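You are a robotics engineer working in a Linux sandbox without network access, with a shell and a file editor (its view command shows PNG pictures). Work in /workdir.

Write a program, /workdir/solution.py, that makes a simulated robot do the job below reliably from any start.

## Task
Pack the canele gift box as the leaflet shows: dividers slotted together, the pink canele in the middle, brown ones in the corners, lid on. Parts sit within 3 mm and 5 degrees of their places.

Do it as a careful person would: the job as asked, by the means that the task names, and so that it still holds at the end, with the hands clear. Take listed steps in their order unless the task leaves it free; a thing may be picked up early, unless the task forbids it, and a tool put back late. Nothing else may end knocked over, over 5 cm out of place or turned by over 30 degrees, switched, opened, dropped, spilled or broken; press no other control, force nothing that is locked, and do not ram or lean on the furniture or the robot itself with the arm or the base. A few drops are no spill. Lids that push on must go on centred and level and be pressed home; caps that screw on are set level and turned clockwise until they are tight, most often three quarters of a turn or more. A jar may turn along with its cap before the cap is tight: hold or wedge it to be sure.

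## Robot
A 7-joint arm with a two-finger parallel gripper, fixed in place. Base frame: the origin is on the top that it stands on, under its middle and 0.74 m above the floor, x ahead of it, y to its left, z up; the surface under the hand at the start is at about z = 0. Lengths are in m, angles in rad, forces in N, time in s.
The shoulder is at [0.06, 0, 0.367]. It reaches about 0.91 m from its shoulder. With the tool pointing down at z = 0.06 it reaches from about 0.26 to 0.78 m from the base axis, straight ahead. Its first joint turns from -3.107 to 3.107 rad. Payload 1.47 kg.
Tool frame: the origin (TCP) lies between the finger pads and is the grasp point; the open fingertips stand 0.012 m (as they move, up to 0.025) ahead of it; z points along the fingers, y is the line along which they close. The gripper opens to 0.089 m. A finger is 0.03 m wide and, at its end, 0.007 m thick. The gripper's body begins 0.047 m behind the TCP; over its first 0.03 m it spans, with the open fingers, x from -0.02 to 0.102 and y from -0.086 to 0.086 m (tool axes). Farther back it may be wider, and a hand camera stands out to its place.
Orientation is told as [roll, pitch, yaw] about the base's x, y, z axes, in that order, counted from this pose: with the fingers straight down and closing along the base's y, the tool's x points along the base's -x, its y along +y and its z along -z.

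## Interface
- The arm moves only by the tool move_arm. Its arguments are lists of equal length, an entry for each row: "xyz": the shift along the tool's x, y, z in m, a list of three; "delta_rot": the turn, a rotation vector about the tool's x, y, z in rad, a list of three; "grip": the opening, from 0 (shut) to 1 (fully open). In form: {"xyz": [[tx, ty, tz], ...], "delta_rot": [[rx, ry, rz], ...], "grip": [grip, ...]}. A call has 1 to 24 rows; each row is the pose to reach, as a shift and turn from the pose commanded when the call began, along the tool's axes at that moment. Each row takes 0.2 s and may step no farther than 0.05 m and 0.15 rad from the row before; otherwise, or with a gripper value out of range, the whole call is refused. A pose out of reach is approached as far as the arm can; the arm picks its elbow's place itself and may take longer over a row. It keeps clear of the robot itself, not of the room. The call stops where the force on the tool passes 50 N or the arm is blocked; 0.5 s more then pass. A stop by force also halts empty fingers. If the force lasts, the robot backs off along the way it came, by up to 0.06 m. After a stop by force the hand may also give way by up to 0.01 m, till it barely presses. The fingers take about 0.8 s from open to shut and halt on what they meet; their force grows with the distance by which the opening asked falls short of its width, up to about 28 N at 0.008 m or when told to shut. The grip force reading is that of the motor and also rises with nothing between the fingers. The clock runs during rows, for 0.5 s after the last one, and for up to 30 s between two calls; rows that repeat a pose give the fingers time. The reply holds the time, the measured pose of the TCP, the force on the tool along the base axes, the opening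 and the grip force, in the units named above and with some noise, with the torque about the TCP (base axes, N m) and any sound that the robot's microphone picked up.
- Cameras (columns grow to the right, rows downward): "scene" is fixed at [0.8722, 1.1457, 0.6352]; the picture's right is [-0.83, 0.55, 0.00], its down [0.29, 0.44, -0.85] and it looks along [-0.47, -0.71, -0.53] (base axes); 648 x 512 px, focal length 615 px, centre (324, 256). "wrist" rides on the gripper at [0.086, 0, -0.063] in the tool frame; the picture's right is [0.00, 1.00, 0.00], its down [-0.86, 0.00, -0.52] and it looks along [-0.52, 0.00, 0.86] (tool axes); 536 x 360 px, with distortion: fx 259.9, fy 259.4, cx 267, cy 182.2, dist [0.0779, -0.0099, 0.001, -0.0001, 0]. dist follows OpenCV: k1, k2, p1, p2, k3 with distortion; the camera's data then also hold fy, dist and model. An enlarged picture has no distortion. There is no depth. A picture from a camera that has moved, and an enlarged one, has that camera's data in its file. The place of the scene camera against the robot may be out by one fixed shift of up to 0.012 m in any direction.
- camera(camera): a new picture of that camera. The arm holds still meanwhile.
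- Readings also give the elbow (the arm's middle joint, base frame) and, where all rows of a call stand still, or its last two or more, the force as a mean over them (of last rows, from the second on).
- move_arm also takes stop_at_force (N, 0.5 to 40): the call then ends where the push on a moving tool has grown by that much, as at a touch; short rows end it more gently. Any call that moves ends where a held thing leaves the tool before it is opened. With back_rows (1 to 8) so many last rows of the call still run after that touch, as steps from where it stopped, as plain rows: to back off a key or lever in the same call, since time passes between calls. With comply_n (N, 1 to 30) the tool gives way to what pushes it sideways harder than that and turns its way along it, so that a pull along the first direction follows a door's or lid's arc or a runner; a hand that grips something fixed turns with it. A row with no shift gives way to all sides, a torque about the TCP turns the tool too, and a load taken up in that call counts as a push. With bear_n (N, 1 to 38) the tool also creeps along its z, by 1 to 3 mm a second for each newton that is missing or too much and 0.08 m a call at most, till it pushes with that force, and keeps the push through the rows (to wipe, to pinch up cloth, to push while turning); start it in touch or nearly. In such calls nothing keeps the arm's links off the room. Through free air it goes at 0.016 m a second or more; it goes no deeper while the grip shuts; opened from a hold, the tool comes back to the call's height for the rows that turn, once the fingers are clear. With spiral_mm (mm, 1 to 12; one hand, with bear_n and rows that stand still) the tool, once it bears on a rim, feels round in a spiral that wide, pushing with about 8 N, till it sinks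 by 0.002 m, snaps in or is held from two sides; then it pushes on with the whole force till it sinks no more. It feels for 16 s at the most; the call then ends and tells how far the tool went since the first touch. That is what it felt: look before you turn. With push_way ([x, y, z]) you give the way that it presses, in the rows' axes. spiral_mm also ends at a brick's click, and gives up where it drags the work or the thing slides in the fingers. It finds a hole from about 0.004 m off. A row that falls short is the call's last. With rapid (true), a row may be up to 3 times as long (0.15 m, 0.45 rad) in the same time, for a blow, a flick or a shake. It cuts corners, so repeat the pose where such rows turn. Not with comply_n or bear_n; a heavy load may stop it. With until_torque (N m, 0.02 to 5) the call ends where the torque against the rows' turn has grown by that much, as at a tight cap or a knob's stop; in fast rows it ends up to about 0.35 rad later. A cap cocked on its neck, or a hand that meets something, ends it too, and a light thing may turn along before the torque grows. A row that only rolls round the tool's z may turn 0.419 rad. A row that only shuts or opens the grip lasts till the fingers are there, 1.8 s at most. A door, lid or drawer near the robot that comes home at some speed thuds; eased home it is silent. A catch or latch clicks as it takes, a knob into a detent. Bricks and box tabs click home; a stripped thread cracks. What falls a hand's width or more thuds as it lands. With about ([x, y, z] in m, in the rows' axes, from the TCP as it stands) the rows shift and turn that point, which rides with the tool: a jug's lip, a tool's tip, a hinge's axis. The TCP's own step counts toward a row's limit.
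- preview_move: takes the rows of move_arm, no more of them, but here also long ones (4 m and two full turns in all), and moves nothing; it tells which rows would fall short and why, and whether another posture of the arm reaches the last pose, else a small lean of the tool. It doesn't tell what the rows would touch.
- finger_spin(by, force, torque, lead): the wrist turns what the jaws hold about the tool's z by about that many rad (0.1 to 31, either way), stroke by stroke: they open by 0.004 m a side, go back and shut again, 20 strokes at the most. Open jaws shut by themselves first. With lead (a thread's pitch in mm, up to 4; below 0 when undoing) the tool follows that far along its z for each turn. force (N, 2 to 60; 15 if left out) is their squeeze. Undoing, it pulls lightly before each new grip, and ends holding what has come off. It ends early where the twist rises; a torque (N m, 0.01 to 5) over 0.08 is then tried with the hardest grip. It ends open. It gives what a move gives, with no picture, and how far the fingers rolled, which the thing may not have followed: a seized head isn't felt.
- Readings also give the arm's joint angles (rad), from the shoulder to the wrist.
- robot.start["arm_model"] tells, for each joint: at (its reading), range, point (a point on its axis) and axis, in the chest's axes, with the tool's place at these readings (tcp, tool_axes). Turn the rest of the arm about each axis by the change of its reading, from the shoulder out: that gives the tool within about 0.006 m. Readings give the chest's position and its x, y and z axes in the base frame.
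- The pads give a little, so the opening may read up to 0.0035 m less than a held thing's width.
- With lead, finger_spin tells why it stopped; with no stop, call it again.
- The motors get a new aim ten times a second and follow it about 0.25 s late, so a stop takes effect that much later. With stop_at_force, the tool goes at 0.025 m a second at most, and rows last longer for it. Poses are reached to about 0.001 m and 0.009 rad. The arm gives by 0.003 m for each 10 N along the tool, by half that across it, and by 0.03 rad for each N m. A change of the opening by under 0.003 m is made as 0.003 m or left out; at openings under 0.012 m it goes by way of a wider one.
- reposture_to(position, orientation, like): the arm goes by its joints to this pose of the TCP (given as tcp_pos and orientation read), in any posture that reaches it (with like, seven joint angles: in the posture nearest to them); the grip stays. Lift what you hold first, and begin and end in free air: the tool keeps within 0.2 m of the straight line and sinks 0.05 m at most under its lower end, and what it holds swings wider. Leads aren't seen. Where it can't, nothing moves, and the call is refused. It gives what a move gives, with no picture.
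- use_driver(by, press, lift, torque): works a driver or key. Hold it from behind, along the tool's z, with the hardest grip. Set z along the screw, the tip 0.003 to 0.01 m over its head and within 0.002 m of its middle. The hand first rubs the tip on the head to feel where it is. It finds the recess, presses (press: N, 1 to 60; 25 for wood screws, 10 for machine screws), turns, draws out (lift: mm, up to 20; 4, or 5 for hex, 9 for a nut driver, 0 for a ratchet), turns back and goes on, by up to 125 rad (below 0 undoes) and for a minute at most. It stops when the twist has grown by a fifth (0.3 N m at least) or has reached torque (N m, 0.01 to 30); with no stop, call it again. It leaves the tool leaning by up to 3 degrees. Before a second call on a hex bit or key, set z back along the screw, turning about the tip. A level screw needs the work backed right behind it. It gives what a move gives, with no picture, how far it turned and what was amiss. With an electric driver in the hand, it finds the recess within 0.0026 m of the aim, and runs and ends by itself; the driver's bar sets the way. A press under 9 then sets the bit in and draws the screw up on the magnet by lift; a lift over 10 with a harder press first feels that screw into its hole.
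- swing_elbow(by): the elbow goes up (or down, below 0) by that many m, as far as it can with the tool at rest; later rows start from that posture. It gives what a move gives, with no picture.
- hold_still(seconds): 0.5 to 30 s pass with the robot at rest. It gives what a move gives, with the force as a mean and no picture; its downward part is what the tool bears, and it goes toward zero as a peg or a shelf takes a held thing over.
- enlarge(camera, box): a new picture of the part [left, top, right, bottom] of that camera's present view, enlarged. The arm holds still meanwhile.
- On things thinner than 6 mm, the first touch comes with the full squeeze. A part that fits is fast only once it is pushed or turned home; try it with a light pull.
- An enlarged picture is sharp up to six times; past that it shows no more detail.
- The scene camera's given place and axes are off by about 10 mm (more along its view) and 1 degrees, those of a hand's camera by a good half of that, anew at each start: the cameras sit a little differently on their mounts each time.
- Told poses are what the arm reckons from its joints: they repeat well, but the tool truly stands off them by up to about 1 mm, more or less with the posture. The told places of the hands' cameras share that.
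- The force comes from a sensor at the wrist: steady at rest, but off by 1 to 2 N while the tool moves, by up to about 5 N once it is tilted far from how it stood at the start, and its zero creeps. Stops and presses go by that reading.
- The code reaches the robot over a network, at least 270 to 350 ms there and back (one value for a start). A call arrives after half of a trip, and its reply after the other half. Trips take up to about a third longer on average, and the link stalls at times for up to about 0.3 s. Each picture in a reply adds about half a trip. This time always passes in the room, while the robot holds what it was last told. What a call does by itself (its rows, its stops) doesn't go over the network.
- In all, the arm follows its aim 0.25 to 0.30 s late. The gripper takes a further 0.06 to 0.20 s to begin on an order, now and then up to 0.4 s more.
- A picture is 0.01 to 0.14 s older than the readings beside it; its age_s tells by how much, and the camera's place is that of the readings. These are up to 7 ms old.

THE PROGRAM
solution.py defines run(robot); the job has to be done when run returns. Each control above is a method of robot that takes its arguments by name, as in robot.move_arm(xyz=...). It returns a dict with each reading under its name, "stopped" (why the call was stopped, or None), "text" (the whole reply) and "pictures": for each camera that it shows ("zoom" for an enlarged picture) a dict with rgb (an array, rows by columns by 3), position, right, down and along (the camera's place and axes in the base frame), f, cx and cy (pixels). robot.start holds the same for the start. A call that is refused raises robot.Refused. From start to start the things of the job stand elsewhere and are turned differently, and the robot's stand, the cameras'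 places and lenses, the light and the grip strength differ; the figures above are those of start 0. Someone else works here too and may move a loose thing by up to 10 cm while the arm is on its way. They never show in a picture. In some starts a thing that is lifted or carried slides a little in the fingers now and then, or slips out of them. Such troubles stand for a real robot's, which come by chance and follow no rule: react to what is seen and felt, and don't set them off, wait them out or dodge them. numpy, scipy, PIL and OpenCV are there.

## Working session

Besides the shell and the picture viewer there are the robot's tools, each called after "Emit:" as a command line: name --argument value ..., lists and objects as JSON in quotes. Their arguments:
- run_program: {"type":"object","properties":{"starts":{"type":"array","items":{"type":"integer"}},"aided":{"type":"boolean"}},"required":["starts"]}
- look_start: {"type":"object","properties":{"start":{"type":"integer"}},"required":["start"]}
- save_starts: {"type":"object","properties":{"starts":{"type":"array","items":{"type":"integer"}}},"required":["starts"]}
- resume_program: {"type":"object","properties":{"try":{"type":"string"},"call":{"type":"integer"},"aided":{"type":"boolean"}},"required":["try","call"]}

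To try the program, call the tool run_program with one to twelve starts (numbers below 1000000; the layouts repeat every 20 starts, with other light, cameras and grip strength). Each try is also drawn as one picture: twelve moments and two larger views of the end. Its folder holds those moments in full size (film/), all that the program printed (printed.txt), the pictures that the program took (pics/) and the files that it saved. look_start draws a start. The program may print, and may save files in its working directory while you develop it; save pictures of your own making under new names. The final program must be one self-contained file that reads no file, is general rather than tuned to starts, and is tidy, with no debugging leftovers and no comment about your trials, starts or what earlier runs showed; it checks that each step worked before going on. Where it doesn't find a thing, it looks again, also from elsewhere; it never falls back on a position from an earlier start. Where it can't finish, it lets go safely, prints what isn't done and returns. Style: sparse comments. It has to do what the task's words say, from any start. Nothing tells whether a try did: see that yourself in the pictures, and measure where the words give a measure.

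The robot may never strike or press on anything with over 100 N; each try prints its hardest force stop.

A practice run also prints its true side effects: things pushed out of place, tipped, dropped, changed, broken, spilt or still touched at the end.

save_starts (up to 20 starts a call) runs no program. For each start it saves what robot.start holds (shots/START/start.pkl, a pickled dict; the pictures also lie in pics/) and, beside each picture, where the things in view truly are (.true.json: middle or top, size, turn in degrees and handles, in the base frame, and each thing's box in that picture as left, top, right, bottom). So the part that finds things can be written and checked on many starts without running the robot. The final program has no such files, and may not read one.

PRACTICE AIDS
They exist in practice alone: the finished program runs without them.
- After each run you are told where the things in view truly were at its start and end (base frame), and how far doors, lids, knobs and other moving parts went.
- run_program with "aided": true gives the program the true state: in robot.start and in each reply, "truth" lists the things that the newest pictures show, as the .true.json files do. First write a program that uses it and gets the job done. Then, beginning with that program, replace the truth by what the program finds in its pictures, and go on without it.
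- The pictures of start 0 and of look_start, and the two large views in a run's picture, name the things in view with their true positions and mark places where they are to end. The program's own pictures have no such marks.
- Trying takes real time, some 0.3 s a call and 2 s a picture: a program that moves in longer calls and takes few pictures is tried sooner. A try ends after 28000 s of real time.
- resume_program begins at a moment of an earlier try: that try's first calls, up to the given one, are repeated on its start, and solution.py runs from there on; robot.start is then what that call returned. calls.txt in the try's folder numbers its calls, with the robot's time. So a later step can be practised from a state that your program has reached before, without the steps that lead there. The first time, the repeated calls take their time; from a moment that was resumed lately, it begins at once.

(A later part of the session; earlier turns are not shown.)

```bash
cd /workdir && wc -l src/*.py && cat build.sh && cat src/a_vision.py
```

```text
  422 src/a_vision.py
  217 src/b_arm.py
  750 src/c_task.py
  107 src/z_hooks.py
 1496 total
#!/bin/sh
cd /workdir
cat src/a_vision.py src/b_arm.py src/c_task.py > core.py
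if [ "$1" = final ]; then cp core.py solution.py; else cat core.py src/z_hooks.py > solution.py; fi
python -c "import ast;ast.parse(open('solution.py').read())" && python -m pyflakes core.py 2>/dev/null; wc -l solution.py
"""Packs the canele gift box: dividers, caneles, lid.

Things are found in the wrist camera's pictures, first by a coarse search for their colours and
then by fitting their edges. Poses are 4x4 matrices with the origin under the thing's middle.
"""
from collections import namedtuple
from contextlib import suppress
from copy import copy

import cv2
import numpy as np
from scipy.ndimage import gaussian_filter1d, map_coordinates
from scipy.spatial.transform import Rotation

MM = 0.001
QUARTER = np.pi / 2

BOX_BASE, BOX_OUTER, BOX_INNER = 0.093, 0.086, 0.081  # half widths
BOX_FLOOR, BOX_RIM = 0.006, 0.032
CELL, SLOT = 0.0544, 0.027
DIVIDER_HALF, DIVIDER_THICK, DIVIDER_HIGH = 0.0802, 0.003, 0.026
CANELE_HIGH = 0.037
CANELE_PROFILE = ((0.0187, 0.002), (0.01655, 0.032), (0.014, 0.036))  # radius, height
LID_HALF, LID_TOP, RIBBON_HALF = 0.092, 0.046, 0.0053
STAND_TOP = 0.010  # of the caneles' board and the dividers' rack
LEAFLET_HALF, LEAFLET_HIGH, LEAFLET_LEAN = 0.21, 0.265, np.radians(25)
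MOUNT_PLAY = (0.004, 0.004, 0.008, 0.01, 0.01, 0.01)

# How far a guessed pose may be out, along and about its own axes
SLIDING = (0.005, 0.005, 0, 0, 0, 0)
STANDING = (0.005, 0.005, 0, 0, 0, 0.05)
TILTED = (0.005, 0.005, 0.01, 0.1, 0.1, 0.05)
ROUGH = (0.01, 0.01, 0.01, 0.01, 0.01, 0.05)


# ---------------------------------------------------------------- geometry

def frame(xyz=(0, 0, 0), turn=(0, 0, 0)):
    pose = np.eye(4)
    pose[:3, :3] = cv2.Rodrigues(np.array(turn, float))[0]
    pose[:3, 3] = xyz
    return pose


def upright(x, y, z=0.0, yaw=0.0):
    return frame((x, y, z), (0, 0, yaw))


def apply(pose, points):
    return np.asarray(points) @ pose[:3, :3].T + pose[:3, 3]


def between(first, second):
    return np.linalg.inv(first) @ second


def turn_of(pose):
    return Rotation.from_matrix(pose[:3, :3]).as_rotvec()


def yaw_of(pose):
    return np.arctan2(pose[1, 0], pose[0, 0])


def tilt_of(pose):
    return np.arccos(np.clip(pose[2, 2], -1, 1))


def apart(first, second):
    return np.linalg.norm(first[:2, 3] - second[:2, 3])


def wrap(angle, period=2 * np.pi):
    return (angle + period / 2) % period - period / 2


def heading(angle):
    return np.array([np.cos(angle), np.sin(angle), 0.0])


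def ramp(value, low, high):
    return np.clip((value - low) / (high - low), 0, 1)


def corners(xs, ys, zs):
    return np.array([(x, y, z) for x in xs for y in ys for z in zs], float)


def ring(radius, z, count):
    return np.array([radius * heading(a) + (0, 0, z) for a in np.arange(count) * 2 * np.pi / count])


def four_ways(points):
    return np.vstack([apply(upright(0, 0, 0, k * QUARTER), points) for k in range(4)])


# ---------------------------------------------------------------- pictures

class Lens:
    """What is learnt about the wrist camera: its true mount and the colour of pale wood in it."""

    def __init__(self):
        self.mount = np.eye(4)
        self.tint = np.array([-0.18, -0.34])


class View:
    """An undistorted picture, as maps of how much each pixel looks like each material."""

    def __init__(self, picture, lens):
        self.lens = lens
        self.told = np.eye(4)
        axes = np.array([picture["right"], picture["down"], picture["along"]]).T
        self.told[:3, :3] = Rotation.from_matrix(axes).as_matrix()
        self.told[:3, 3] = picture["position"]
        self.focal = picture["f"]
        self.centre = np.array([picture["cx"], picture["cy"]])
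        logs = np.log(cv2.GaussianBlur(picture["rgb"].astype(np.float32), (0, 0), 0.6) + 5)
        self.chroma = np.diff(logs, axis=2)
        self.light = logs[..., 1]
        self.hidden = np.zeros(self.light.shape, np.uint8)
        self.classify()

    def classify(self):
        a, b = np.moveaxis(self.chroma - self.lens.tint.astype(np.float32), 2, 0)
        wood = (abs(a + 0.07) < 0.15) & (abs(b - a) < 0.1)
        light = self.light - np.median(self.light[wood] if wood.mean() > 0.02 else self.light)
        rosy = b - a
        red = ramp(-a, 0.45, 0.7) * ramp(rosy, 0.35, 0.6)
        self.maps = {
            "light": light / 0.3,
            "ridge": np.clip((light - cv2.GaussianBlur(light, (0, 0), self.focal / 60)) / 0.15, -1, 1),
            "wood": np.clip(a / 0.15, -1.6, 0.6),
            "pale": ramp(a, -0.12, -0.03) * ramp(-abs(rosy), -0.25, -0.12) * ramp(-b, -0.2, -0.1),
            "white": ramp(b + 0.25 * light, 0.06, 0.3) * ramp(-abs(rosy - 0.1), -0.35, -0.2),
            "red": ramp(-a, 0.25, 0.7) * ramp(rosy, 0.25, 0.65) * ramp(-light, 0.1, 0.4),
            "ruddy": ramp(-a, 0.1, 0.4) * ramp(rosy, 0.1, 0.35),
            "green": ramp(-rosy, 0.08, 0.5),
            "pink": ramp(rosy, 0.1, 0.5) * ramp(light, -0.75, -0.4) * (1 - red),
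            "rosy": ramp(rosy, -0.05, 0.4),
            "dark": np.clip(-light, -0.5, 1.1) + np.clip(rosy, -0.2, 0.25) - 2 * red,
            "brown": ramp(rosy, 0.03, 0.22) * ramp(-light, 0.15, 0.6) * ramp(-a, -0.06, 0.02) * (1 - red),
        }

    @property
    def camera(self):
        return self.told @ self.lens.mount

    def project(self, points, pose=np.eye(4)):
        local = apply(between(self.camera, pose), points)
        depth = np.maximum(local[..., 2], 0.01)
        return self.centre + self.focal * local[..., :2] / depth[..., None], depth

    def without(self, points, pose):
        """The same view with all that lies behind the hull of these points hidden."""
        view = copy(self)
        outline = cv2.convexHull(self.project(points, pose)[0].round().astype(np.int32))
        view.hidden = cv2.fillConvexPoly(self.hidden.copy(), outline, 1)
        return view

    def sample(self, image, pixels):
        """Values at these pixels, NaN where they are hidden or out of the picture."""
        where = np.moveaxis(pixels[..., ::-1], -1, 0)
        values = map_coordinates(image, where, order=1, cval=np.nan)
        values[map_coordinates(self.hidden, where, order=0) > 0] = np.nan
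        return values

    def share(self, colour, points, pose):
        values = self.sample(self.maps[colour], self.project(points, pose)[0])
        return np.nan if np.isnan(values).all() else np.nanmean(values)


# ---------------------------------------------------------------- models
# An edge is (start, end, a point on its brighter side, map). A probe is (map, points, weight).

Model = namedtuple("Model", "edges probes piece yaws grid least")


def silhouette(points, eye, colour):
    rays = points - eye
    middle = points.mean(0)
    axes = np.linalg.svd([middle - eye])[2]
    flat = rays @ axes[1:].T / (rays @ axes[0])[:, None]
    hull = points[cv2.convexHull(flat.astype(np.float32), returnPoints=False).ravel()]
    return [(start, end, middle, colour) for start, end in zip(hull, np.roll(hull, -1, 0))]


def box_edges(eye):
    edges = []
    for k in range(4):
        side = upright(0, 0, 0, k * QUARTER)
        out = eye @ side[:3, 0]

        def slope(corner):
            return (corner[0] - out) / (eye[2] - corner[1])

        def line(corner, half, inside, colour):
            x, z = corner
            edges.append((*apply(side, [(x, -half, z), (x, half, z), (x + inside, 0, z)]), colour))

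        outer = [(BOX_OUTER - MM, BOX_RIM), (BOX_OUTER, BOX_RIM - MM),
                 (BOX_BASE, BOX_FLOOR - MM / 2), (BOX_BASE, MM / 2)]
        line(max(outer, key=slope), 0.078, -0.01, "wood")
        if out > BOX_INNER:
            inner = [(BOX_INNER + MM, BOX_RIM), (BOX_INNER, BOX_RIM - MM)]
            line(min(inner, key=slope), 0.066, 0.01, "light")
    return edges


def box_model():
    def square(half, z):
        return four_ways(corners([half], np.linspace(-0.07, 0.07, 6), [z]))

    rim = square(0.0835, BOX_RIM)
    probes = [("pale", rim, 0.4), ("pale", square(0.104, 0.016), -0.4),
              ("ridge", rim, 0.5), ("ridge", square(0.076, BOX_RIM), -0.3)]
    return Model(box_edges, probes, 0.012, np.radians(np.arange(0, 90, 3)), 2 * MM, 0.35)


def divider_model(colour, outline):
    points = np.vstack([corners((-x, x), (-y, y), (z, DIVIDER_HIGH - z)) for x, y, z in (
        (DIVIDER_HALF, 0.001, 0.0015), (DIVIDER_HALF - 0.0015, 0.001, 0), (DIVIDER_HALF - 0.001, 0.0015, 0.001))])
    along = np.linspace(-0.07, 0.07, 12)
    top = [DIVIDER_HIGH - MM]
    probes = [(colour, corners(along, [0], top), 0.5),
              (colour, corners(along[::2], [0], [0.012]), 0.2),
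              (colour, corners((-0.078, -0.075, 0.075, 0.078), [0], top), 0.3),
              (colour, corners(along[1::2], (-0.006, 0.006), top), -0.6),
              (colour, corners((-0.088, -0.084, 0.084, 0.088), [0], top), -0.4)]
    return Model(lambda eye: silhouette(points, eye, outline), probes, 0.008,
                 np.radians(np.arange(0, 180, 1.5)), 1.5 * MM, 0.58)


def canele_model(colour, outline, points):
    probes = [(colour, ring(0.012, z, 8), 0.33) for z in (0.008, 0.018, 0.030)]
    probes.append((colour, ring(0.034, 0.018, 12), -0.7))
    return Model(lambda eye: silhouette(points, eye, outline), probes, 0.005, [0.0], 2 * MM, 0.6)


def lid_edges(eye):
    edges = silhouette(corners((-LID_HALF, LID_HALF), (-LID_HALF, LID_HALF), (0, LID_TOP - MM / 2)), eye, "wood")
    w, z = RIBBON_HALF, LID_TOP
    for k in range(4):
        a, b, c, d, inside = apply(upright(0, 0, 0, k * QUARTER), [
            (0.03, -w, z), (LID_HALF, -w, z), (LID_HALF, w, z), (0.03, w, z), (0.06, 0, z)])
        edges += [(a, b, inside, "red"), (b, c, inside, "red"), (c, d, inside, "red")]
    return edges


def lid_model():
    along = (0.03, 0.05, 0.07, 0.085)
    probes = [("red", four_ways(corners(along, [0], [LID_TOP])), 0.7),
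              ("pale", four_ways(corners(along[::2], (-0.015, 0.015), [LID_TOP])), 0.3),
              ("red", four_ways(corners(along[::2], (-0.012, 0.012), [LID_TOP])), -0.7)]
    return Model(lid_edges, probes, 0.012, np.radians(np.arange(0, 90, 3)), 3 * MM, 0.45)


BOX, LID = box_model(), lid_model()
DIVIDERS = {"white": divider_model("white", "white"), "red": divider_model("ruddy", "red")}
CANELE_POINTS = np.vstack([ring(radius, z, 24) for radius, z in CANELE_PROFILE])
CANELES = {colour: canele_model(colour, outline, CANELE_POINTS)
           for colour, outline in (("pink", "pink"), ("green", "green"), ("brown", "dark"))}
# In the box's shade a brown canele shows only by its hue, which ends short of its pale rim.
CANELES_IN_SHADE = dict(CANELES, brown=canele_model("brown", "rosy", CANELE_POINTS * 0.94 + (0, 0, MM)))


# ---------------------------------------------------------------- search and fit

def scan(view, model, centre, span, z=0.0, most=6):
    """Upright poses within span of centre whose colours match the model, the best first."""
    pad = int(max(np.hypot(*points[:, :2].T).max() for _, points, _ in model.probes) / model.grid) + 2
    half = int(span / model.grid)
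    size = 2 * half + 1
    steps = np.arange(-half - pad, half + pad + 1) * model.grid
    x, y = np.meshgrid(centre[0] + steps, centre[1] + steps, indexing="ij")
    layers = []
    for colour, points, weight in model.probes:
        pixels = view.project(np.dstack([x, y, np.full(x.shape, z + points[0, 2])]))[0]
        layer = view.sample(view.maps[colour], pixels)
        layers.append(np.nan_to_num(layer) * np.float32(weight / len(points)))
    best, best_yaw = np.full((size, size), -9.0), np.zeros((size, size))
    for yaw in model.yaws:
        score = np.zeros((size, size), np.float32)
        for layer, (_, points, _) in zip(layers, model.probes):
            for i, j, _ in pad + np.rint(apply(upright(0, 0, 0, yaw), points) / model.grid).astype(int):
                score += layer[i:i + size, j:j + size]
        best_yaw[score > best] = yaw
        best = np.maximum(best, score)
    x, y = x[pad:-pad, pad:-pad], y[pad:-pad, pad:-pad]
    found = []
    while len(found) < most and best.max() > model.least:
        at = np.unravel_index(best.argmax(), best.shape)
        found.append(upright(x[at], y[at], z, best_yaw[at]))
        best[np.hypot(x - x[at], y - y[at]) < 0.028] = -9
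    return found


def trace(view, model, pose, reach):
    """For the visible pieces of the model's edges: the point, and the pixel and normal of the edge near it."""
    pieces, colours = [], []
    for start, end, inside, colour in model.edges(between(pose, view.camera)[:3, 3]):
        count = max(1, round(np.linalg.norm(end - start) / model.piece))
        step = (end - start) / count
        pieces += [(start + (i + 0.15) * step, start + (i + 0.85) * step, inside) for i in range(count)]
        colours += [colour] * count
    pieces, colours = np.array(pieces), np.array(colours)
    pixels, depth = view.project(pieces, pose)
    middle, along = pixels[:, :2].mean(1), pixels[:, 1] - pixels[:, 0]
    length = np.linalg.norm(along, axis=1) + 1e-9
    normal = along[:, ::-1] * (1, -1) / length[:, None]
    normal *= np.sign(((middle - pixels[:, 2]) * normal).sum(1))[:, None]
    scale = view.focal / depth[:, :2].mean(1)
    blur = max(reach / 8, 0.8 / np.median(scale))
    offsets = np.linspace(-1, 1, 61) * (reach + blur)
    grid = (middle[:, None, None] + along[:, None, None] * np.linspace(-0.5, 0.5, 7)[:, None]
            + (normal * scale[:, None])[:, None, None] * offsets[:, None, None])
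    profile = np.zeros(grid.shape[:2])
    for colour in set(colours):
        profile[colours == colour] = view.sample(view.maps[colour], grid[colours == colour]).mean(2)
    visible = ~np.isnan(profile[:, 22:39]).any(1) & (length > 0.4 * MM * scale)
    width = blur / (offsets[1] - offsets[0])
    drop = np.nan_to_num(-2.5 * width * gaussian_filter1d(profile, width, axis=1, order=1, mode="nearest", truncate=2.5))
    peaks = (drop[:, 1:-1] > drop[:, :-2]) & (drop[:, 1:-1] >= drop[:, 2:]) & (drop[:, 1:-1] > 0.12)
    at = 1 + (peaks * drop[:, 1:-1] / (1 + (offsets[1:-1] / reach) ** 2)).argmax(1)
    left, top, right = (drop[np.arange(len(at)), at + k] for k in (-1, 0, 1))
    shift = offsets[at] + (offsets[1] - offsets[0]) * (right - left) / np.maximum(2 * (2 * top - left - right), 1e-9)
    keep = visible & peaks.any(1)
    edge = middle + normal * (shift * scale)[:, None]
    return pieces[keep, :2].mean(1), edge[keep], (normal / scale[:, None])[keep], visible.sum()


Fit = namedtuple("Fit", "pose match count doubt")


def fit(views, model, guess, freedom, reaches=(6 * MM, 3 * MM, 1.5 * MM), tolerance=0.6 * MM, with_mount=False):
    """Fits the model's edges. freedom: how far the guess may be out along and about its own axes."""
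    lens = views[0].lens
    mount = lens.mount
    spread = np.r_[freedom, MOUNT_PLAY if with_mount else [0] * 6]
    free = np.flatnonzero(spread)

    def settle(x):
        full = np.zeros(12)
        full[free] = x * spread[free]
        lens.mount = mount @ frame(full[6:9], full[9:]) if with_mount else mount
        return guess @ frame(full[:3], full[3:6])

    def errors(x):
        pose = settle(x)
        return np.concatenate([((view.project(points, pose)[0] - edge) * normal).sum(1)
                               for view, (points, edge, normal, _) in zip(views, traces)])

    x = np.zeros(len(free))
    for reach in reaches:
        traces = [trace(view, model, settle(x), reach) for view in views]
        for noise in np.linspace(reach / 2, max(reach / 5, tolerance / 2), 5):
            error = errors(x)
            slopes = np.array([errors(x + step) - error for step in np.eye(len(x)) * 1e-3]) / 1e-3
            weighted = slopes / (noise ** 2 + error ** 2 * (1 + (error / (3 * noise)) ** 2))
            certainty = weighted @ slopes.T + np.eye(len(x))
            x = x - np.linalg.solve(certainty, weighted @ error + x)
    good = int((abs(errors(x)) < tolerance).sum())
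    doubt = np.zeros(12)
    doubt[free] = np.sqrt(np.diag(np.linalg.inv(certainty))) * spread[free]
    return Fit(settle(x), good / max(1, sum(t[3] for t in traces)), good, doubt[:6])


def recognise(view, model, centre, span, freedom, levels=(0.0,), tolerance=MM, most=3):
    """Fits of all that looks like the model near centre, the best first."""
    fits = [fit([view], model, guess, freedom, tolerance=tolerance)
            for z in levels for guess in scan(view, model, centre, span, z, most)]
    return sorted(fits, key=lambda found: -found.count * found.match)


def fit_lid(view, guess):
    """Flat on the table, unless the picture says otherwise."""
    flat = fit([view], LID, upright(*guess[:2, 3], 0, yaw_of(guess)), STANDING, tolerance=0.9 * MM)
    tilted = fit([view], LID, guess, TILTED, (0.01, 0.006, 0.003, 0.0015), 0.9 * MM)
    return flat if flat.match > 0.85 * tilted.match else tilted


def end_on(view, colour, pose):
    """The divider's pose, slid along it to where the picture shows its end, or None."""
    beyond = between(pose, view.camera)[0, 3] > DIVIDER_HALF
    shifts = np.arange(-0.02, 0.02, 0.2 * MM)
    lines = corners(DIVIDER_HALF + shifts, (-0.0045, 0, 0.0045), [0.0015 if beyond else DIVIDER_HIGH - 0.0015])
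    profile = view.sample(view.maps[colour], view.project(lines, pose)[0]).reshape(-1, 3) @ (-0.5, 1, -0.5)
    drop = np.nan_to_num(-gaussian_filter1d(profile, 3, order=1, mode="nearest", truncate=2.5)) * 7.5
    if drop.max() < 0.25:
        return None
    # The end face is darker than the top, so the outermost edge counts and not the strongest.
    last = shifts[drop > 0.2 * drop.max()][-1]
    return pose @ frame((shifts[(drop * (shifts > last - 1.7 * MM)).argmax()], 0, 0))


def calibrate(views, poses):
    """Finds the camera's mount from views of the box and the box's pose as each of them gave it."""
    lens = views[0].lens
    rows = np.vstack([np.c_[np.eye(3)[:, :2], -view.camera[:3, :3]] for view in views])
    x, y, *shift = np.linalg.lstsq(rows, np.concatenate([pose[:3, 3] for pose in poses]), rcond=None)[0]
    lens.mount = lens.mount @ frame(shift)
    box = fit(views, BOX, upright(x, y, 0, yaw_of(poses[-1])), STANDING, (0.006, 0.004, 0.002, 0.0015), with_mount=True).pose
    return box, min(fit([view], BOX, box, (1e-5,) * 6, (0.0015,)).match for view in views)


def find_leaflet(view, box):
    """Pose of the leaflet's front foot with x pointing away from it, or None."""
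    steps = np.arange(-0.4, 0.4, 0.004)
    x, y = np.meshgrid(box[0, 3] + steps, box[1, 3] + steps, indexing="ij")
    white = view.sample(view.maps["white"], view.project(np.dstack([x, y, 0 * x]))[0]) > 0.4
    paper = cv2.morphologyEx(cv2.medianBlur(white.astype(np.uint8), 5), cv2.MORPH_OPEN, np.ones((5, 5)))
    count, labels, stats, _ = cv2.connectedComponentsWithStats(paper)
    if count < 2:
        return None
    sheet = labels == 1 + stats[1:, cv2.CC_STAT_AREA].argmax()
    outline = cv2.approxPolyDP(cv2.convexHull(np.c_[x[sheet], y[sheet]].astype(np.float32)), 0.01, True)[:, 0]
    ends = np.stack([outline, np.roll(outline, -1, 0)], 1)
    first, second = ends[np.linalg.norm(ends.mean(1) - box[:2, 3], axis=1).argmin()].astype(float)
    if np.linalg.norm(second - first) < LEAFLET_HALF:
        return None
    foot = upright(*(first + second) / 2, 0, np.arctan2(*(second - first)[::-1]) + QUARTER)
    return foot if between(foot, box)[0, 3] > 0 else foot @ upright(0, 0, 0, np.pi)
```

```bash
cd /workdir && cat src/b_arm.py
```

```text
# ---------------------------------------------------------------- arm

SHOULDER = np.array([0.06, 0.0, 0.367])
FULL_OPENING = 0.0888
FINGERS_DOWN = np.diag([1.0, -1.0, -1.0, 1.0])
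TOLD_ZERO = np.diag([-1.0, 1.0, -1.0])  # the tool's axes at an orientation reading of zero
CAMERA_AT = np.array([0.086, 0.0, -0.063])
NECK = 0.247  # from the TCP back to the wrist


class Trouble(Exception):
    """A step did not work; it may be tried again."""


class OutOfReach(Trouble):
    pass


def hand_at(point, facing, tilt=0.0):
    """Fingers down, the camera on the side `facing`; with tilt they point that way too."""
    return upright(*point, facing) @ FINGERS_DOWN @ frame(turn=(0, tilt, 0))


def vantage(spot, distance, facing, tilt):
    """A hand pose that has the spot in the part of the picture that the fingers leave free."""
    sight = np.array([-np.sin(0.35), 0, np.cos(0.35)])
    return hand_at(spot, facing, tilt) @ frame(-CAMERA_AT - distance * sight)


def raised(pose, height):
    return frame((0, 0, height)) @ pose


def bearing(point):
    return np.arctan2(point[1] - SHOULDER[1], point[0] - SHOULDER[0])


def radius_of(point):
    return np.hypot(point[0] - SHOULDER[0], point[1] - SHOULDER[1])


def polar(radius, angle, z=0.0):
    return SHOULDER * (1, 1, 0) + radius * heading(angle) + (0, 0, z)


def wrist_turn(hand):
    return wrap(yaw_of(hand) - bearing(hand[:3, 3]))


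def fingertip(opening):
    return np.interp(opening, (0.018, 0.036, 0.053, 0.071, 0.089), (0.024, 0.023, 0.021, 0.017, 0.011))


def finger_points(opening, side):
    tip, inner = fingertip(opening), opening / 2 - MM
    return np.vstack([corners((-0.017, 0.017), (side * inner, side * (inner + 0.013)), [tip + 2 * MM]),
                      corners((-0.02, 0.02), (side * inner, side * (inner + 0.022)), [tip - 0.04]),
                      corners((-0.02, 0.02), (side * inner, side * (inner + 0.045)), [-0.04])])


def arm_points(hand, opening):
    """Points on the fingers, the hand and the forearm, and how thick the arm is around each."""
    y = opening / 2 + np.array([0.0, 0.004, 0.009])
    thin = np.vstack([corners(np.linspace(-0.015, 0.015, 5), np.r_[y, -y], fingertip(opening) - np.array([0, 0.02])),
                      corners(np.linspace(-0.02, 0.11, 8), np.linspace(-0.086, 0.086, 9), [-0.047]),
                      corners([-0.07], (-0.03, 0, 0.03), (-0.09, -0.13))])
    neck = apply(hand, corners([0], [0], (-0.14, -0.19, -NECK)))
    back = -heading(bearing(neck[-1]))
    back -= hand[:3, 2] * (back @ hand[:3, 2])
    wrist = neck[-1] + 0.076 * back / np.linalg.norm(back)
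    sag = np.sqrt(max(0.325 ** 2 - np.sum((wrist - SHOULDER) ** 2) / 4, 0))
    elbow = (wrist + SHOULDER) / 2 + (0, 0, 0.8 * sag)
    thick = np.vstack([neck, np.linspace(wrist, elbow, 7)])
    return np.vstack([apply(hand, thin), thick]), np.r_[np.zeros(len(thin)), np.full(len(thick), 0.052)]


class Chain:
    """The arm's joints, for postures with the elbow straight up."""

    def __init__(self, start):
        model = start["arm_model"]
        self.zero, self.axes = np.array(model["at"]), np.array(model["axis"])
        self.points = np.add(model["point"], start["chest position"])
        self.tool = frame(np.add(model["tcp"], start["chest position"]))
        self.tool[:3, :3] = Rotation.from_matrix(np.transpose(model["tool_axes"])).as_matrix()

    def solve(self, hand):
        joints = np.array([bearing(hand[:3, 3]), 0.0, 0.0, 2.0, 0.0, 1.1, -wrist_turn(hand)])
        for _ in range(25):
            link, axes, points = np.eye(4), [], []
            for point, axis, angle in zip(self.points, self.axes, joints - self.zero):
                axes.append(link[:3, :3] @ axis)
                points.append(apply(link, point))
                link = link @ frame(point, axis * angle) @ frame(-point)
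            tool = link @ self.tool
            error = np.r_[hand[:3, 3] - tool[:3, 3], turn_of(hand @ np.linalg.inv(tool))]
            if np.linalg.norm(error) < MM / 2:
                return joints
            slopes = np.c_[np.cross(axes, tool[:3, 3] - points), axes].T * (1, 1, 0, 1, 1, 1, 1)
            step = np.linalg.pinv(slopes, 1e-3) @ error
            joints += step / max(1, 2 * abs(step).max())
        return None

    def strain(self, hand):
        """0 for a pose that the arm takes with ease, over 1 for one that it should not try."""
        joints = self.solve(hand)
        if joints is None:
            return 2.0
        elbow, forearm, wrist, roll = joints[3], abs(joints[4]), joints[5], abs(joints[6])
        return max(0, (elbow - 3.02) / 0.12, (0.85 - elbow) / 0.3, (forearm - 0.8) / 0.9, (-1.3 - wrist) / 0.3, (roll - 2.0) / 0.9)


class Arm:
    def __init__(self, robot):
        self.robot = robot
        self.chain = Chain(robot.start)
        self.read(robot.start)
        self.aim = self.pose.copy()
        self.opening = min(self.width, FULL_OPENING)

    def read(self, reply):
        self.pose = frame(reply["tcp_pos"])
        self.pose[:3, :3] = Rotation.from_euler("xyz", reply["orientation"]).as_matrix() @ TOLD_ZERO
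        self.width, self.squeeze = reply["grip_width"], reply["grip_force"]
        self.joints = reply["joint angles"]
        return reply

    @property
    def height(self):
        return self.pose[2, 3]

    def astray(self):
        error = between(self.aim, self.pose)
        return np.linalg.norm(error[:3, 3]) > 0.004 or np.linalg.norm(turn_of(error)) > 0.03

    def rows(self, poses):
        steps = [between(self.aim, pose) for pose in poses]
        return dict(xyz=[step[:3, 3].tolist() for step in steps], delta_rot=[turn_of(step).tolist() for step in steps],
                    grip=[self.opening / FULL_OPENING] * len(steps))

    @staticmethod
    def path(start, goal, step, eased=False):
        """Poses on an arc round the base, turning the way that the last joint allows."""
        first, last = start[:3, 3], goal[:3, 3]
        swing = wrap(bearing(last) - bearing(first))
        spin = wrist_turn(goal) - wrist_turn(start) + swing
        rest = turn_of(between(upright(0, 0, 0, spin) @ start, goal))
        near, far = radius_of(first), radius_of(last)
        length = np.linalg.norm([swing * max(near, far), far - near, last[2] - first[2]])
        count = max(length / step, (abs(spin) + np.linalg.norm(rest)) / 0.14, 0.5)
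        count = int(np.ceil(count * (QUARTER if eased else 1)))
        poses = []
        for t in np.arange(1, count + 1) / count:
            t = (1 - np.cos(np.pi * t)) / 2 if eased else t
            pose = upright(0, 0, 0, t * spin) @ start @ frame(turn=t * rest)
            pose[:3, 3] = polar(near + t * (far - near), bearing(first) + t * swing, first[2] + t * (last[2] - first[2]))
            poses.append(pose)
        return poses

    def move(self, goal, step=0.045, opening=None, touch=None, eased=False):
        """Goes to the pose. With touch (N) it tells whether it met something; any other stop is trouble."""
        if opening is not None:
            self.opening = opening
        poses = self.path(self.aim, goal, step, eased)
        for first in range(0, len(poses), 20):
            part = poses[first:first + 20]
            options = {"stop_at_force": touch} if touch else {}
            stopped = self.read(self.robot.move_arm(**self.rows(part), **options))["stopped"]
            if stopped:
                passed = [self.aim] + part
                self.aim = min(passed, key=lambda pose: np.linalg.norm(between(pose, self.pose)[:3] - np.eye(4)[:3]))
                self.aim[2, 3] = self.height
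            else:
                self.aim = part[-1]
                if self.astray():
                    self.read(self.robot.hold_still(seconds=1))
            # The arm stops up to half a millimetre beside its aim, so readings only trim the reckoning.
            error = between(self.aim, self.pose)
            gain = 1.0 if self.astray() else 0.25
            self.aim = self.aim @ frame(gain * error[:3, 3], gain * turn_of(error))
            if stopped and touch and "left the tool" not in stopped:
                return True
            if stopped:
                raise Trouble(f"the move was stopped: {stopped}")
        if np.linalg.norm(self.pose[:3, 3] - goal[:3, 3]) > 0.01:
            raise OutOfReach("the hand fell short of its goal")
        return False

    def travel(self, goal, opening=None):
        """Goes to a pose in free air and sets the elbow upright there."""
        with suppress(OutOfReach):
            self.move(goal, 0.03 if self.holding else 0.045, opening, eased=self.holding)
        joints = self.chain.solve(goal)
        if joints is None or abs(joints - self.joints).max() > 0.3 or apart(self.pose, goal) > 0.005:
            self.take_posture(goal)

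    def rise(self, height, step=0.03):
        if self.aim[2, 3] < height - MM:
            self.move(raised(self.aim, height - self.aim[2, 3]), step)

    def grip(self, opening):
        self.opening = opening
        self.read(self.robot.move_arm(**self.rows([self.aim])))

    @property
    def holding(self):
        return self.squeeze > 1.5 and self.width > MM

    def take_posture(self, goal):
        joints = self.chain.solve(goal)
        if joints is None:
            raise OutOfReach("the arm does not get there")
        angles = Rotation.from_matrix(goal[:3, :3] @ TOLD_ZERO).as_euler("xyz")
        self.read(self.robot.reposture_to(position=goal[:3, 3].tolist(), orientation=angles.tolist(), like=joints.tolist()))
        self.aim = self.pose.copy()
```

```bash
cd /workdir && sed -n 1,400p src/c_task.py
```

```text
# ---------------------------------------------------------------- the job

# Places in the box, whose x points away from the leaflet
DIVIDER_PLACES = [("white", upright(x * SLOT, 0, BOX_FLOOR, QUARTER)) for x in (-1, 1)] \
    + [("red", upright(0, y * SLOT, BOX_FLOOR)) for y in (-1, 1)]
CANELE_PLACES = [(colour, upright(x * CELL, y * CELL, BOX_FLOOR)) for colour, cells in (
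    ("pink", [(0, 0)]), ("green", [(0, 1), (1, 0), (-1, 0), (0, -1)]),
    ("brown", [(1, 1), (-1, 1), (1, -1), (-1, -1)])) for x, y in cells]

CANELE_HOLD = 0.0275  # the pads begin here, so that they stay above the dividers
CANELE_OPENING = 0.043
PINCH = {"pink": 0.0291, "green": 0.0297, "brown": 0.0297}
STOUTER = 0.004  # a canele's foot and its length, against its top
ALL_ROUND = np.radians(np.arange(-165, 166, 15))
TRIES = 7


def canele_grasp(pose, facing, tilt):
    """The hand with the top of the canele between its pads."""
    hand = hand_at(apply(pose, (0, 0, CANELE_HOLD)), facing, tilt)
    lean = lean_in(between(hand, pose))
    return hand @ frame((0.015 * np.clip(lean / 0.9, -1, 1), 0, 0.006 * ramp(abs(lean), 0.6, 1.2) - fingertip(0.036)))


def lean_in(held):
    """How far a held thing's axis is turned from the fingers' roots toward the camera."""
    return np.arctan2(held[0, 2], -held[2, 2])


def setting_down(held, spot, facing, tilt):
    """The hand's pose with the held canele resting on the spot."""
    hand = hand_at((0, 0, 0), facing, tilt)
    foot = apply(hand @ held, CANELE_POINTS)[:, 2].min() - CANELE_PROFILE[0][1]
    return frame(spot - np.r_[apply(hand, held[:3, 3])[:2], foot]) @ hand


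def knob_grasp(lid, facing, tilt):
    """The hand with the lower corner of its pads just over the lid, beside the knob's axis."""
    facing -= yaw_of(lid)
    corner = (0, 0, LID_TOP + 0.003) - heading(facing) * (0.015 - 0.014 * tilt)
    return lid @ hand_at(corner, facing, tilt) @ frame((0.015, 0, -fingertip(0.024)))


class Packer:
    def __init__(self, robot):
        self.robot = robot
        self.arm = Arm(robot)
        self.lens = Lens()
        self.wrist = robot.start["pictures"]["wrist"]
        self.camera_in_hand = between(self.arm.pose, View(self.wrist, self.lens).told)
        self.box = self.leaflet = self.lid_first_seen = None
        self.last_seen = {}
        self.approached = []
        self.caneles = []
        self.vacated = []
        self.packed = {}
        self.disturbed = False
        self.way_back = []
        self.in_doubt = False

    # ------------------------------------------------------------ looking

    def look(self, points=None):
        """A wrist picture, enlarged to these points."""
        size = np.array(self.wrist["rgb"].shape[1::-1], float)
        corner, extent = np.zeros(2), size
        if points is not None:
            local = apply(np.linalg.inv(self.arm.pose @ self.camera_in_hand @ self.lens.mount), points)
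            pixels = self.wrist["f"] * local[:, :2] / local[:, 2:] + (self.wrist["cx"], self.wrist["cy"])
            pixels = np.clip(pixels, 0, size)
            extent = size * np.clip(1.08 * (np.ptp(pixels, axis=0) / size).max(), 0.2, 1)
            corner = np.clip((pixels.min(0) + pixels.max(0) - extent) / 2, 0, size - extent)
        box = [int(round(v)) for v in np.r_[corner, corner + extent]]
        view = View(self.robot.enlarge(camera="wrist", box=box)["pictures"]["zoom"], self.lens)
        for side in (-1, 1):
            view = view.without(finger_points(self.arm.width, side), self.arm.pose)
        return view

    def look_at(self, pose, half, high):
        return self.look(pose[:3, 3] + corners((-half, half), (-half, half), (0, high)))

    @property
    def outward(self):
        return yaw_of(self.box)

    def overview(self, spot):
        spot = polar(max(radius_of(spot), 0.3), bearing(spot))
        excess = radius_of(spot) - 0.62
        facing = self.outward if excess < 0 else bearing(spot)
        hands = [vantage(spot, 0.34, way, 0.26 + np.clip(2 * excess, 0, 0.5) - less)
                 for less in (0, 0.15) for way in (facing, bearing(spot))]
        self.arm.rise(0.1)
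        self.arm.travel(min(hands, key=self.arm.chain.strain), FULL_OPENING)
        return self.look()

    def behind_leaflet(self, pose):
        if self.leaflet is None:
            return False
        x, y = between(self.leaflet, pose)[:2, 3]
        return x < 0.012 and abs(y) < LEAFLET_HALF + 0.02

    def in_box(self, pose, margin=0.0):
        return abs(between(self.box, pose)[:2, 3]).max() < BOX_OUTER + margin

    def search(self, kind, spotted):
        """Looks where things of this kind were last seen, then all along the table."""
        def visits(pose):
            return sum(apart(pose, earlier) < 0.015 for earlier in self.approached)

        spots = [apply(self.box, (x, y, 0)) for x in (0, 0.12) for y in (0.22, -0.22, 0.42, -0.42, 0)]
        spots = [spot for spot in spots if radius_of(spot) < 0.9]
        if kind in self.last_seen:
            near = self.last_seen[kind]
            spots = [near] + sorted(spots, key=lambda spot: np.linalg.norm(spot - near))
        found = []
        for spot in spots:
            found += [pose for pose in spotted(self.overview(spot), spot) if not self.behind_leaflet(pose)]
            if found and min(map(visits, found)) < 3:
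                break
        if not found:
            raise Trouble(f"no {kind} is to be seen")
        self.approached.append(min(found, key=visits))
        return self.approached[-1]

    # ------------------------------------------------------------ room

    def clearance(self, hand, opening, caneles=()):
        """How near the arm comes to the table, the leaflet and these caneles."""
        points, thickness = arm_points(hand, opening)
        z = points[:, 2]
        gaps = [z]
        if self.leaflet is not None:
            x, y, _ = apply(np.linalg.inv(self.leaflet), points).T
            gaps.append(np.max([x * np.cos(LEAFLET_LEAN) + z * np.sin(LEAFLET_LEAN),
                                abs(y) - LEAFLET_HALF, z - LEAFLET_HIGH], 0))
        for pose in caneles:
            gaps.append(np.maximum(np.linalg.norm(points[:, :2] - pose[:2, 3], axis=1) - 0.019, z - 0.048))
        return (np.min(gaps, 0) - thickness).min()

    def sunk_in_box(self, hand):
        """How far the open fingers at this pose reach under the top of the box and its dividers."""
        points = apply(np.linalg.inv(self.box), arm_points(hand, CANELE_OPENING)[0])
        depths = BOX_RIM + 1.5 * MM - points[abs(points[:, :2]).max(1) < BOX_OUTER + MM, 2]
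        return depths.max(initial=0.0)

    def choose(self, hands, room, caneles=(), lift=0.0):
        """Of these hand poses, one that has room and is in easy reach, also when lifted."""
        bounds = [min(self.clearance(hand, CANELE_OPENING, caneles), room) - 0.001 * abs(wrap(yaw_of(hand) - self.outward))
                  for hand in hands]
        best, merit = None, -np.inf
        for bound, hand in sorted(zip(bounds, hands), key=lambda pair: -pair[0]):
            if bound > merit and self.clearance(hand, CANELE_OPENING) > 0:
                strain = max(self.arm.chain.strain(hand), self.arm.chain.strain(raised(hand, lift)))
                if strain < 1 and bound - 0.004 * strain > merit:
                    best, merit = hand, bound - 0.004 * strain
        if best is None:
            raise OutOfReach("the arm does not get there")
        return best

    def look_closely(self, pose, distance, tilts, facings):
        hands = [vantage(pose[:3, 3], distance, facing, tilt) for tilt in tilts for facing in facings]
        self.arm.travel(self.choose(hands, 0.02), CANELE_OPENING)
        return self.look_at(pose, 0.034, CANELE_HIGH)

    def look_down_on(self, pose):
        return self.look_closely(pose, 0.19, [0.35], self.outward + ALL_ROUND)

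    def past_obstacles(self, view, pose):
        """The view without the walls, dividers and caneles that stand in front of this pose."""
        for side in (self.box, self.box @ upright(0, 0, 0, QUARTER)):
            eye, thing = between(side, view.camera)[0, 3], between(side, pose)[0, 3]
            for x in (-BOX_INNER - 0.002, -SLOT, SLOT, BOX_INNER + 0.002):
                if (eye - x) * (thing - x) < 0 and self.in_box(pose, 0.03):
                    view = view.without(corners((x - 0.003, x + 0.003), (-BOX_OUTER, BOX_OUTER), (0, BOX_RIM)), side)
        for other in self.others(pose):
            if apart(other, view.camera) < apart(pose, view.camera):
                view = view.without(CANELE_POINTS, other)
        return view

    # ------------------------------------------------------------ the box

    def spot_box(self, view, centre, span):
        fits = recognise(view, BOX, centre, span, ROUGH, (-0.02, -0.01, 0, 0.01, 0.02), 1.5 * MM, 2)
        return fits[0].pose if fits and fits[0].match > 0.8 and fits[0].count > 30 else None

    def find_box(self):
        scene = self.robot.start["pictures"]["scene"]
        middle = bearing(np.array(scene["position"]) - np.array(scene["along"]) * scene["position"][2] / scene["along"][2])
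        self.arm.rise(0.36)
        for radius in (0.52, 0.62):
            for facing in middle + np.array([0, -0.45, 0.45, -0.9, 0.9]):
                spot = polar(radius, facing)
                self.arm.take_posture(vantage(spot, 0.45, facing, 0.26))
                box = self.spot_box(self.look(), spot, 0.3)
                if box is not None:
                    self.take_box_pose(box, facing)
                    return
        raise Trouble("the box is not to be seen")

    def take_box_pose(self, pose, outward):
        self.box = upright(*pose[:2, 3], 0, outward + wrap(yaw_of(pose) - outward, QUARTER))

    def get_bearings(self):
        """Finds the box and the leaflet, and calibrates the camera on the box from several sides."""
        self.lens.mount = np.eye(4)
        self.find_box()
        for facing in self.outward + np.array([0, -1, 1]) * QUARTER:
            self.arm.travel(vantage(self.box[:3, 3], 0.42, facing, 0.1), FULL_OPENING)
            wide = self.look()
            self.leaflet = find_leaflet(wide, self.box)
            if self.leaflet is not None:
                self.take_box_pose(self.box, yaw_of(self.leaflet))
                break
        views, poses = [], []
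        for turn, ahead, aside, height in ((-1, 0.03, -0.03, 0.17), (0, 0.04, 0.06, 0.2), (1, 0.03, 0.03, 0.17),
                                           (0, 0.025, 0.035, 0.11), (0, 0.025, -0.035, 0.11)):
            side = self.box @ upright(0, 0, 0, turn * QUARTER)
            self.arm.travel(hand_at(apply(side, (ahead, aside, height)), yaw_of(side)), FULL_OPENING)
            views.append(self.look_at(self.box, 0.115, BOX_RIM))
            poses.append(self.spot_box(views[-1], self.box[:2, 3], 0.04))
            if poses[-1] is None:
                raise Trouble("the box is no longer where it was")
        box, match = calibrate(views, poses)
        if match < 0.7:
            raise Trouble("the pictures of the box do not agree")
        self.take_box_pose(box, self.outward)
        steps = np.linspace(-0.05, 0.05, 11)
        pixels = views[1].project(corners(steps, steps, [BOX_FLOOR]), self.box)[0]
        self.lens.tint = np.array([np.nanmedian(views[1].sample(views[1].chroma[..., k], pixels)) for k in (0, 1)])
        wide.classify()
        self.leaflet = find_leaflet(wide, self.box) if self.leaflet is not None else None
        for kind, model in (("divider", DIVIDERS["red"]), ("canele", CANELES["green"])):
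            for pose in scan(wide, model, self.box[:2, 3], 0.35, STAND_TOP, 1):
                self.last_seen[kind] = pose[:3, 3]

    def track_box(self, view):
        """Updates the box's pose from this picture; tells whether it showed the box."""
        found = fit([view], BOX, self.box, STANDING, (0.004, 0.002, 0.0015), 0.7 * MM)
        if found.match < 0.55 or found.doubt[:2].max() > 0.5 * MM:
            fits = recognise(view, BOX, self.box[:2, 3], 0.14, STANDING, tolerance=0.7 * MM, most=5)
            if not fits or fits[0].match < 0.65 or fits[0].count < 20 or fits[0].doubt[:2].max() > 0.5 * MM:
                return False
            found = fits[0]
        self.disturbed |= bool(self.packed) and apart(found.pose, self.box) > 0.005
        self.take_box_pose(found.pose, self.outward)
        return True

    def inspect(self):
        """A picture of the box from straight above."""
        self.arm.rise(0.1)
        for distance, half in ((0.28, 0.115), (0.4, 0.25), (0.28, 0.115), (0.34, 0.25), (0.28, 0.115)):
            self.arm.travel(vantage(self.box[:3, 3], distance, self.outward, 0.35), FULL_OPENING)
            before = self.box
            view = self.look_at(self.box, half, CANELE_HIGH)
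            if self.track_box(view) and apart(before, self.box) < 0.015 and half < 0.2:
                return view
        raise Trouble("the box is not to be seen")

    def line_up(self, hover):
        """Goes to hover(), a pose over the box, until a picture from there confirms the box's place."""
        for _ in range(4):
            self.arm.move(hover(), 0.03, eased=True)
            before = self.box
            if not self.track_box(self.look()):
                self.arm.move(hand_at(apply(self.box, (0.06, 0, 0.22)), self.outward), 0.03, eased=True)
                if not self.track_box(self.look()):
                    break
                if apart(before, self.box) < 0.002:
                    self.arm.move(hover(), 0.03, eased=True)
                    return
            elif apart(before, self.box) < 0.01:
                return
        raise Trouble("the box is not to be seen")

    # ------------------------------------------------------------ dividers

    def handy(self, pose):
        """The divider's pose, with the end that suits the wrist as its x."""
        return min((pose, pose @ upright(0, 0, 0, np.pi)),
                   key=lambda p: abs(wrap(yaw_of(p) - (self.outward + wrap(bearing(p[:3, 3]) - self.outward) / 2))))

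    def spot_dividers(self, view, spot, colour):
        lids = scan(view, LID, spot, 0.3, most=1)
        found = []
        for pose in scan(view, DIVIDERS[colour], spot, 0.2, STAND_TOP):
            ribbon = any(apart(pose, lid) < LID_HALF for lid in lids)
            repeat = any(abs(between(other, pose)[1, 3]) < 0.012 for other in found)
            if not (ribbon or repeat or self.in_box(pose)):
                if fit([view], DIVIDERS[colour], pose, STANDING, (0.004, 0.002), MM).match > 0.3:
                    found.append(pose)
        return found

    def divider_grasp(self, pose):
        """The hand in the divider's axes: the camera sees past its end, and the fingers lean where it is far away."""
        overhang = max(DIVIDER_HALF + 0.005 - (self.camera_in_hand @ self.lens.mount)[0, 3], 0)
        grasps = [hand_at((overhang, 0, DIVIDER_HIGH / 2 + 0.015 * tilt), 0, tilt) @ frame((0, 0, -fingertip(0)))
                  for tilt in (0, 0.1, 0.2, 0.3, 0.4)]
        return min(grasps, key=lambda grasp: self.arm.chain.strain(pose @ grasp))

    def fetch_divider(self, colour):
        """Takes a divider of this colour and returns its pose in the hand."""
        model = DIVIDERS[colour]
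        pose = self.handy(self.search("divider", lambda view, spot: self.spot_dividers(view, spot, colour)))
        for _ in range(3):
            self.arm.travel(pose @ frame((0.012, 0, 0.052)) @ self.divider_grasp(pose), 0.018)
            view = self.look(apply(pose, corners((-0.09, 0.1), (-0.02, 0.02), (0, DIVIDER_HIGH))))
            poses = scan(view, model, pose[:2, 3], 0.012, STAND_TOP, 1)
            if not poses:
                raise Trouble(f"the {colour} divider is no longer there")
            found = fit([view], model, self.handy(poses[0]), (0, 0.005, 0, 0, 0, 0.05), (0.005, 0.003, 0.0015))
            aside, pose = abs(between(pose, found.pose)[1, 3]), end_on(view, colour, found.pose)
            if pose is None:
                break
            if aside < 0.003 and found.match > 0.35:
                self.last_seen["divider"] = pose[:3, 3]
                self.last_seen.setdefault("lid", self.box[:3, 3] + 2 * (pose[:3, 3] - self.box[:3, 3]))
                return self.take_divider(pose)
        raise Trouble(f"the {colour} divider is not clearly seen")

    def take_divider(self, pose):
        grasp = self.divider_grasp(pose)
        self.arm.move(raised(pose @ grasp, 0.02), opening=0.018)
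        if self.arm.move(pose @ grasp, 0.004, touch=5):
            raise Trouble("the fingers met something beside the divider")
        self.way_back = [self.arm.aim]
        self.arm.grip(0)
        if not 0.0015 < self.arm.width < 0.006:
            raise Trouble("the fingers missed the divider")
        held = np.linalg.inv(grasp)
        held[[0, 2], 3] = between(self.arm.pose, pose)[[0, 2], 3]
        self.arm.rise(0.09, 0.012)
        return held

    def divider_in_hand(self, colour, held):
        """The pads centre it, so only its place along them is searched widely."""
        pose = self.arm.pose @ held
        view = self.look(apply(pose, corners((0.02, 0.1), (-0.01, 0.01), (0, DIVIDER_HIGH))))
        found = fit([view], DIVIDERS[colour], pose, (0, 0.0005, 0, 0, 0, 0.008), [MM, MM])
        pose = end_on(view, colour, found.pose)
        if found.match < 0.35 or pose is None:
            raise Trouble("the divider is not in the fingers as it was")
        return between(self.arm.pose, pose)

    def insert_divider(self, colour, place, held):
        """Lets it into its slots and tells whether it was felt to reach the floor."""
        def home():
            return self.handy(self.box @ place) @ np.linalg.inv(held)

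        for offsets in (((0, 0), (1, 0), (-1, 0), (0, 1), (0, -1)), ((0, 0), (1, 1), (1, -1), (-1, 1), (-1, -1)),
                        ((0, 0), (2, 0), (-2, 0), (3, 0), (-3, 0))):
            self.line_up(lambda: raised(home() @ frame((0.02, 0, 0)), 0.06))
            held = self.divider_in_hand(colour, held)
            goal = home()
            self.arm.move(raised(goal, 0.036), 0.02)
            for x, y in offsets:
                aim = goal @ frame((x * 1.2 * MM, y * 1.2 * MM, 0))
                if not self.arm.move(raised(aim, 0.016), 1.3 * MM, touch=3):
                    touched = self.arm.move(raised(aim, -0.003), 0.002, touch=5)
                    short = self.arm.height - goal[2, 3]
                    if short < 0.018:  # it is between its ribs and finds the notches best when it is let go
                        self.arm.grip(0.013)
                        return touched and short < 1.5 * MM
                self.arm.rise(goal[2, 3] + 0.03, 0.005)
        raise Trouble("the divider does not go in")

    def press_divider(self, place):
        """Presses on it and tells how much too high it stays."""
        top = self.handy(self.box @ place) @ frame((0, 0, DIVIDER_HIGH + fingertip(0))) @ FINGERS_DOWN
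        self.arm.move(raised(top, 0.025), opening=0)
        self.arm.move(raised(top, -0.002), 0.002, touch=8)
        return self.arm.height - top[2, 3]

    def divider_sits(self, colour, place):
        view = self.inspect()
        found = fit([view], DIVIDERS[colour], self.box @ place, (0.001, 0.003, 0, 0, 0, 0.02), (0.003, 0.0015), MM)
        hue = DIVIDERS[colour].probes[0][0]
        ends = [view.share(hue, corners(np.linspace(x, x + 0.03, 7), [0], [DIVIDER_HIGH - MM]), found.pose) for x in (-0.07, 0.04)]
        return found.match > 0.35 and min(ends) > 0.4 and apart(found.pose, self.box @ place) < 0.003

    def pack_divider(self, colour, place):
        down = False
        if not (self.in_doubt and self.divider_sits(colour, place)):
            down = self.insert_divider(colour, place, self.fetch_divider(colour))
        for _ in range(3):
            if not self.divider_sits(colour, place):
                raise Trouble("the divider is not in its slots")
            short = 0 if down else self.press_divider(place)
            if short < 0.0025:
                return
            down = self.insert_divider(colour, place, self.take_divider(raised(self.handy(self.box @ place), short)))
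        raise Trouble("the divider does not go down")

    # ------------------------------------------------------------ caneles

    def spot_caneles(self, view, spot, colour):
        seen = [(kind, pose) for kind, model in CANELES.items() for pose in scan(view, model, spot, 0.25, STAND_TOP)]
        self.caneles = [pose for _, pose in seen if not self.in_box(pose)]
        loose = [pose for kind, pose in seen if kind == colour and not self.in_box(pose)
```

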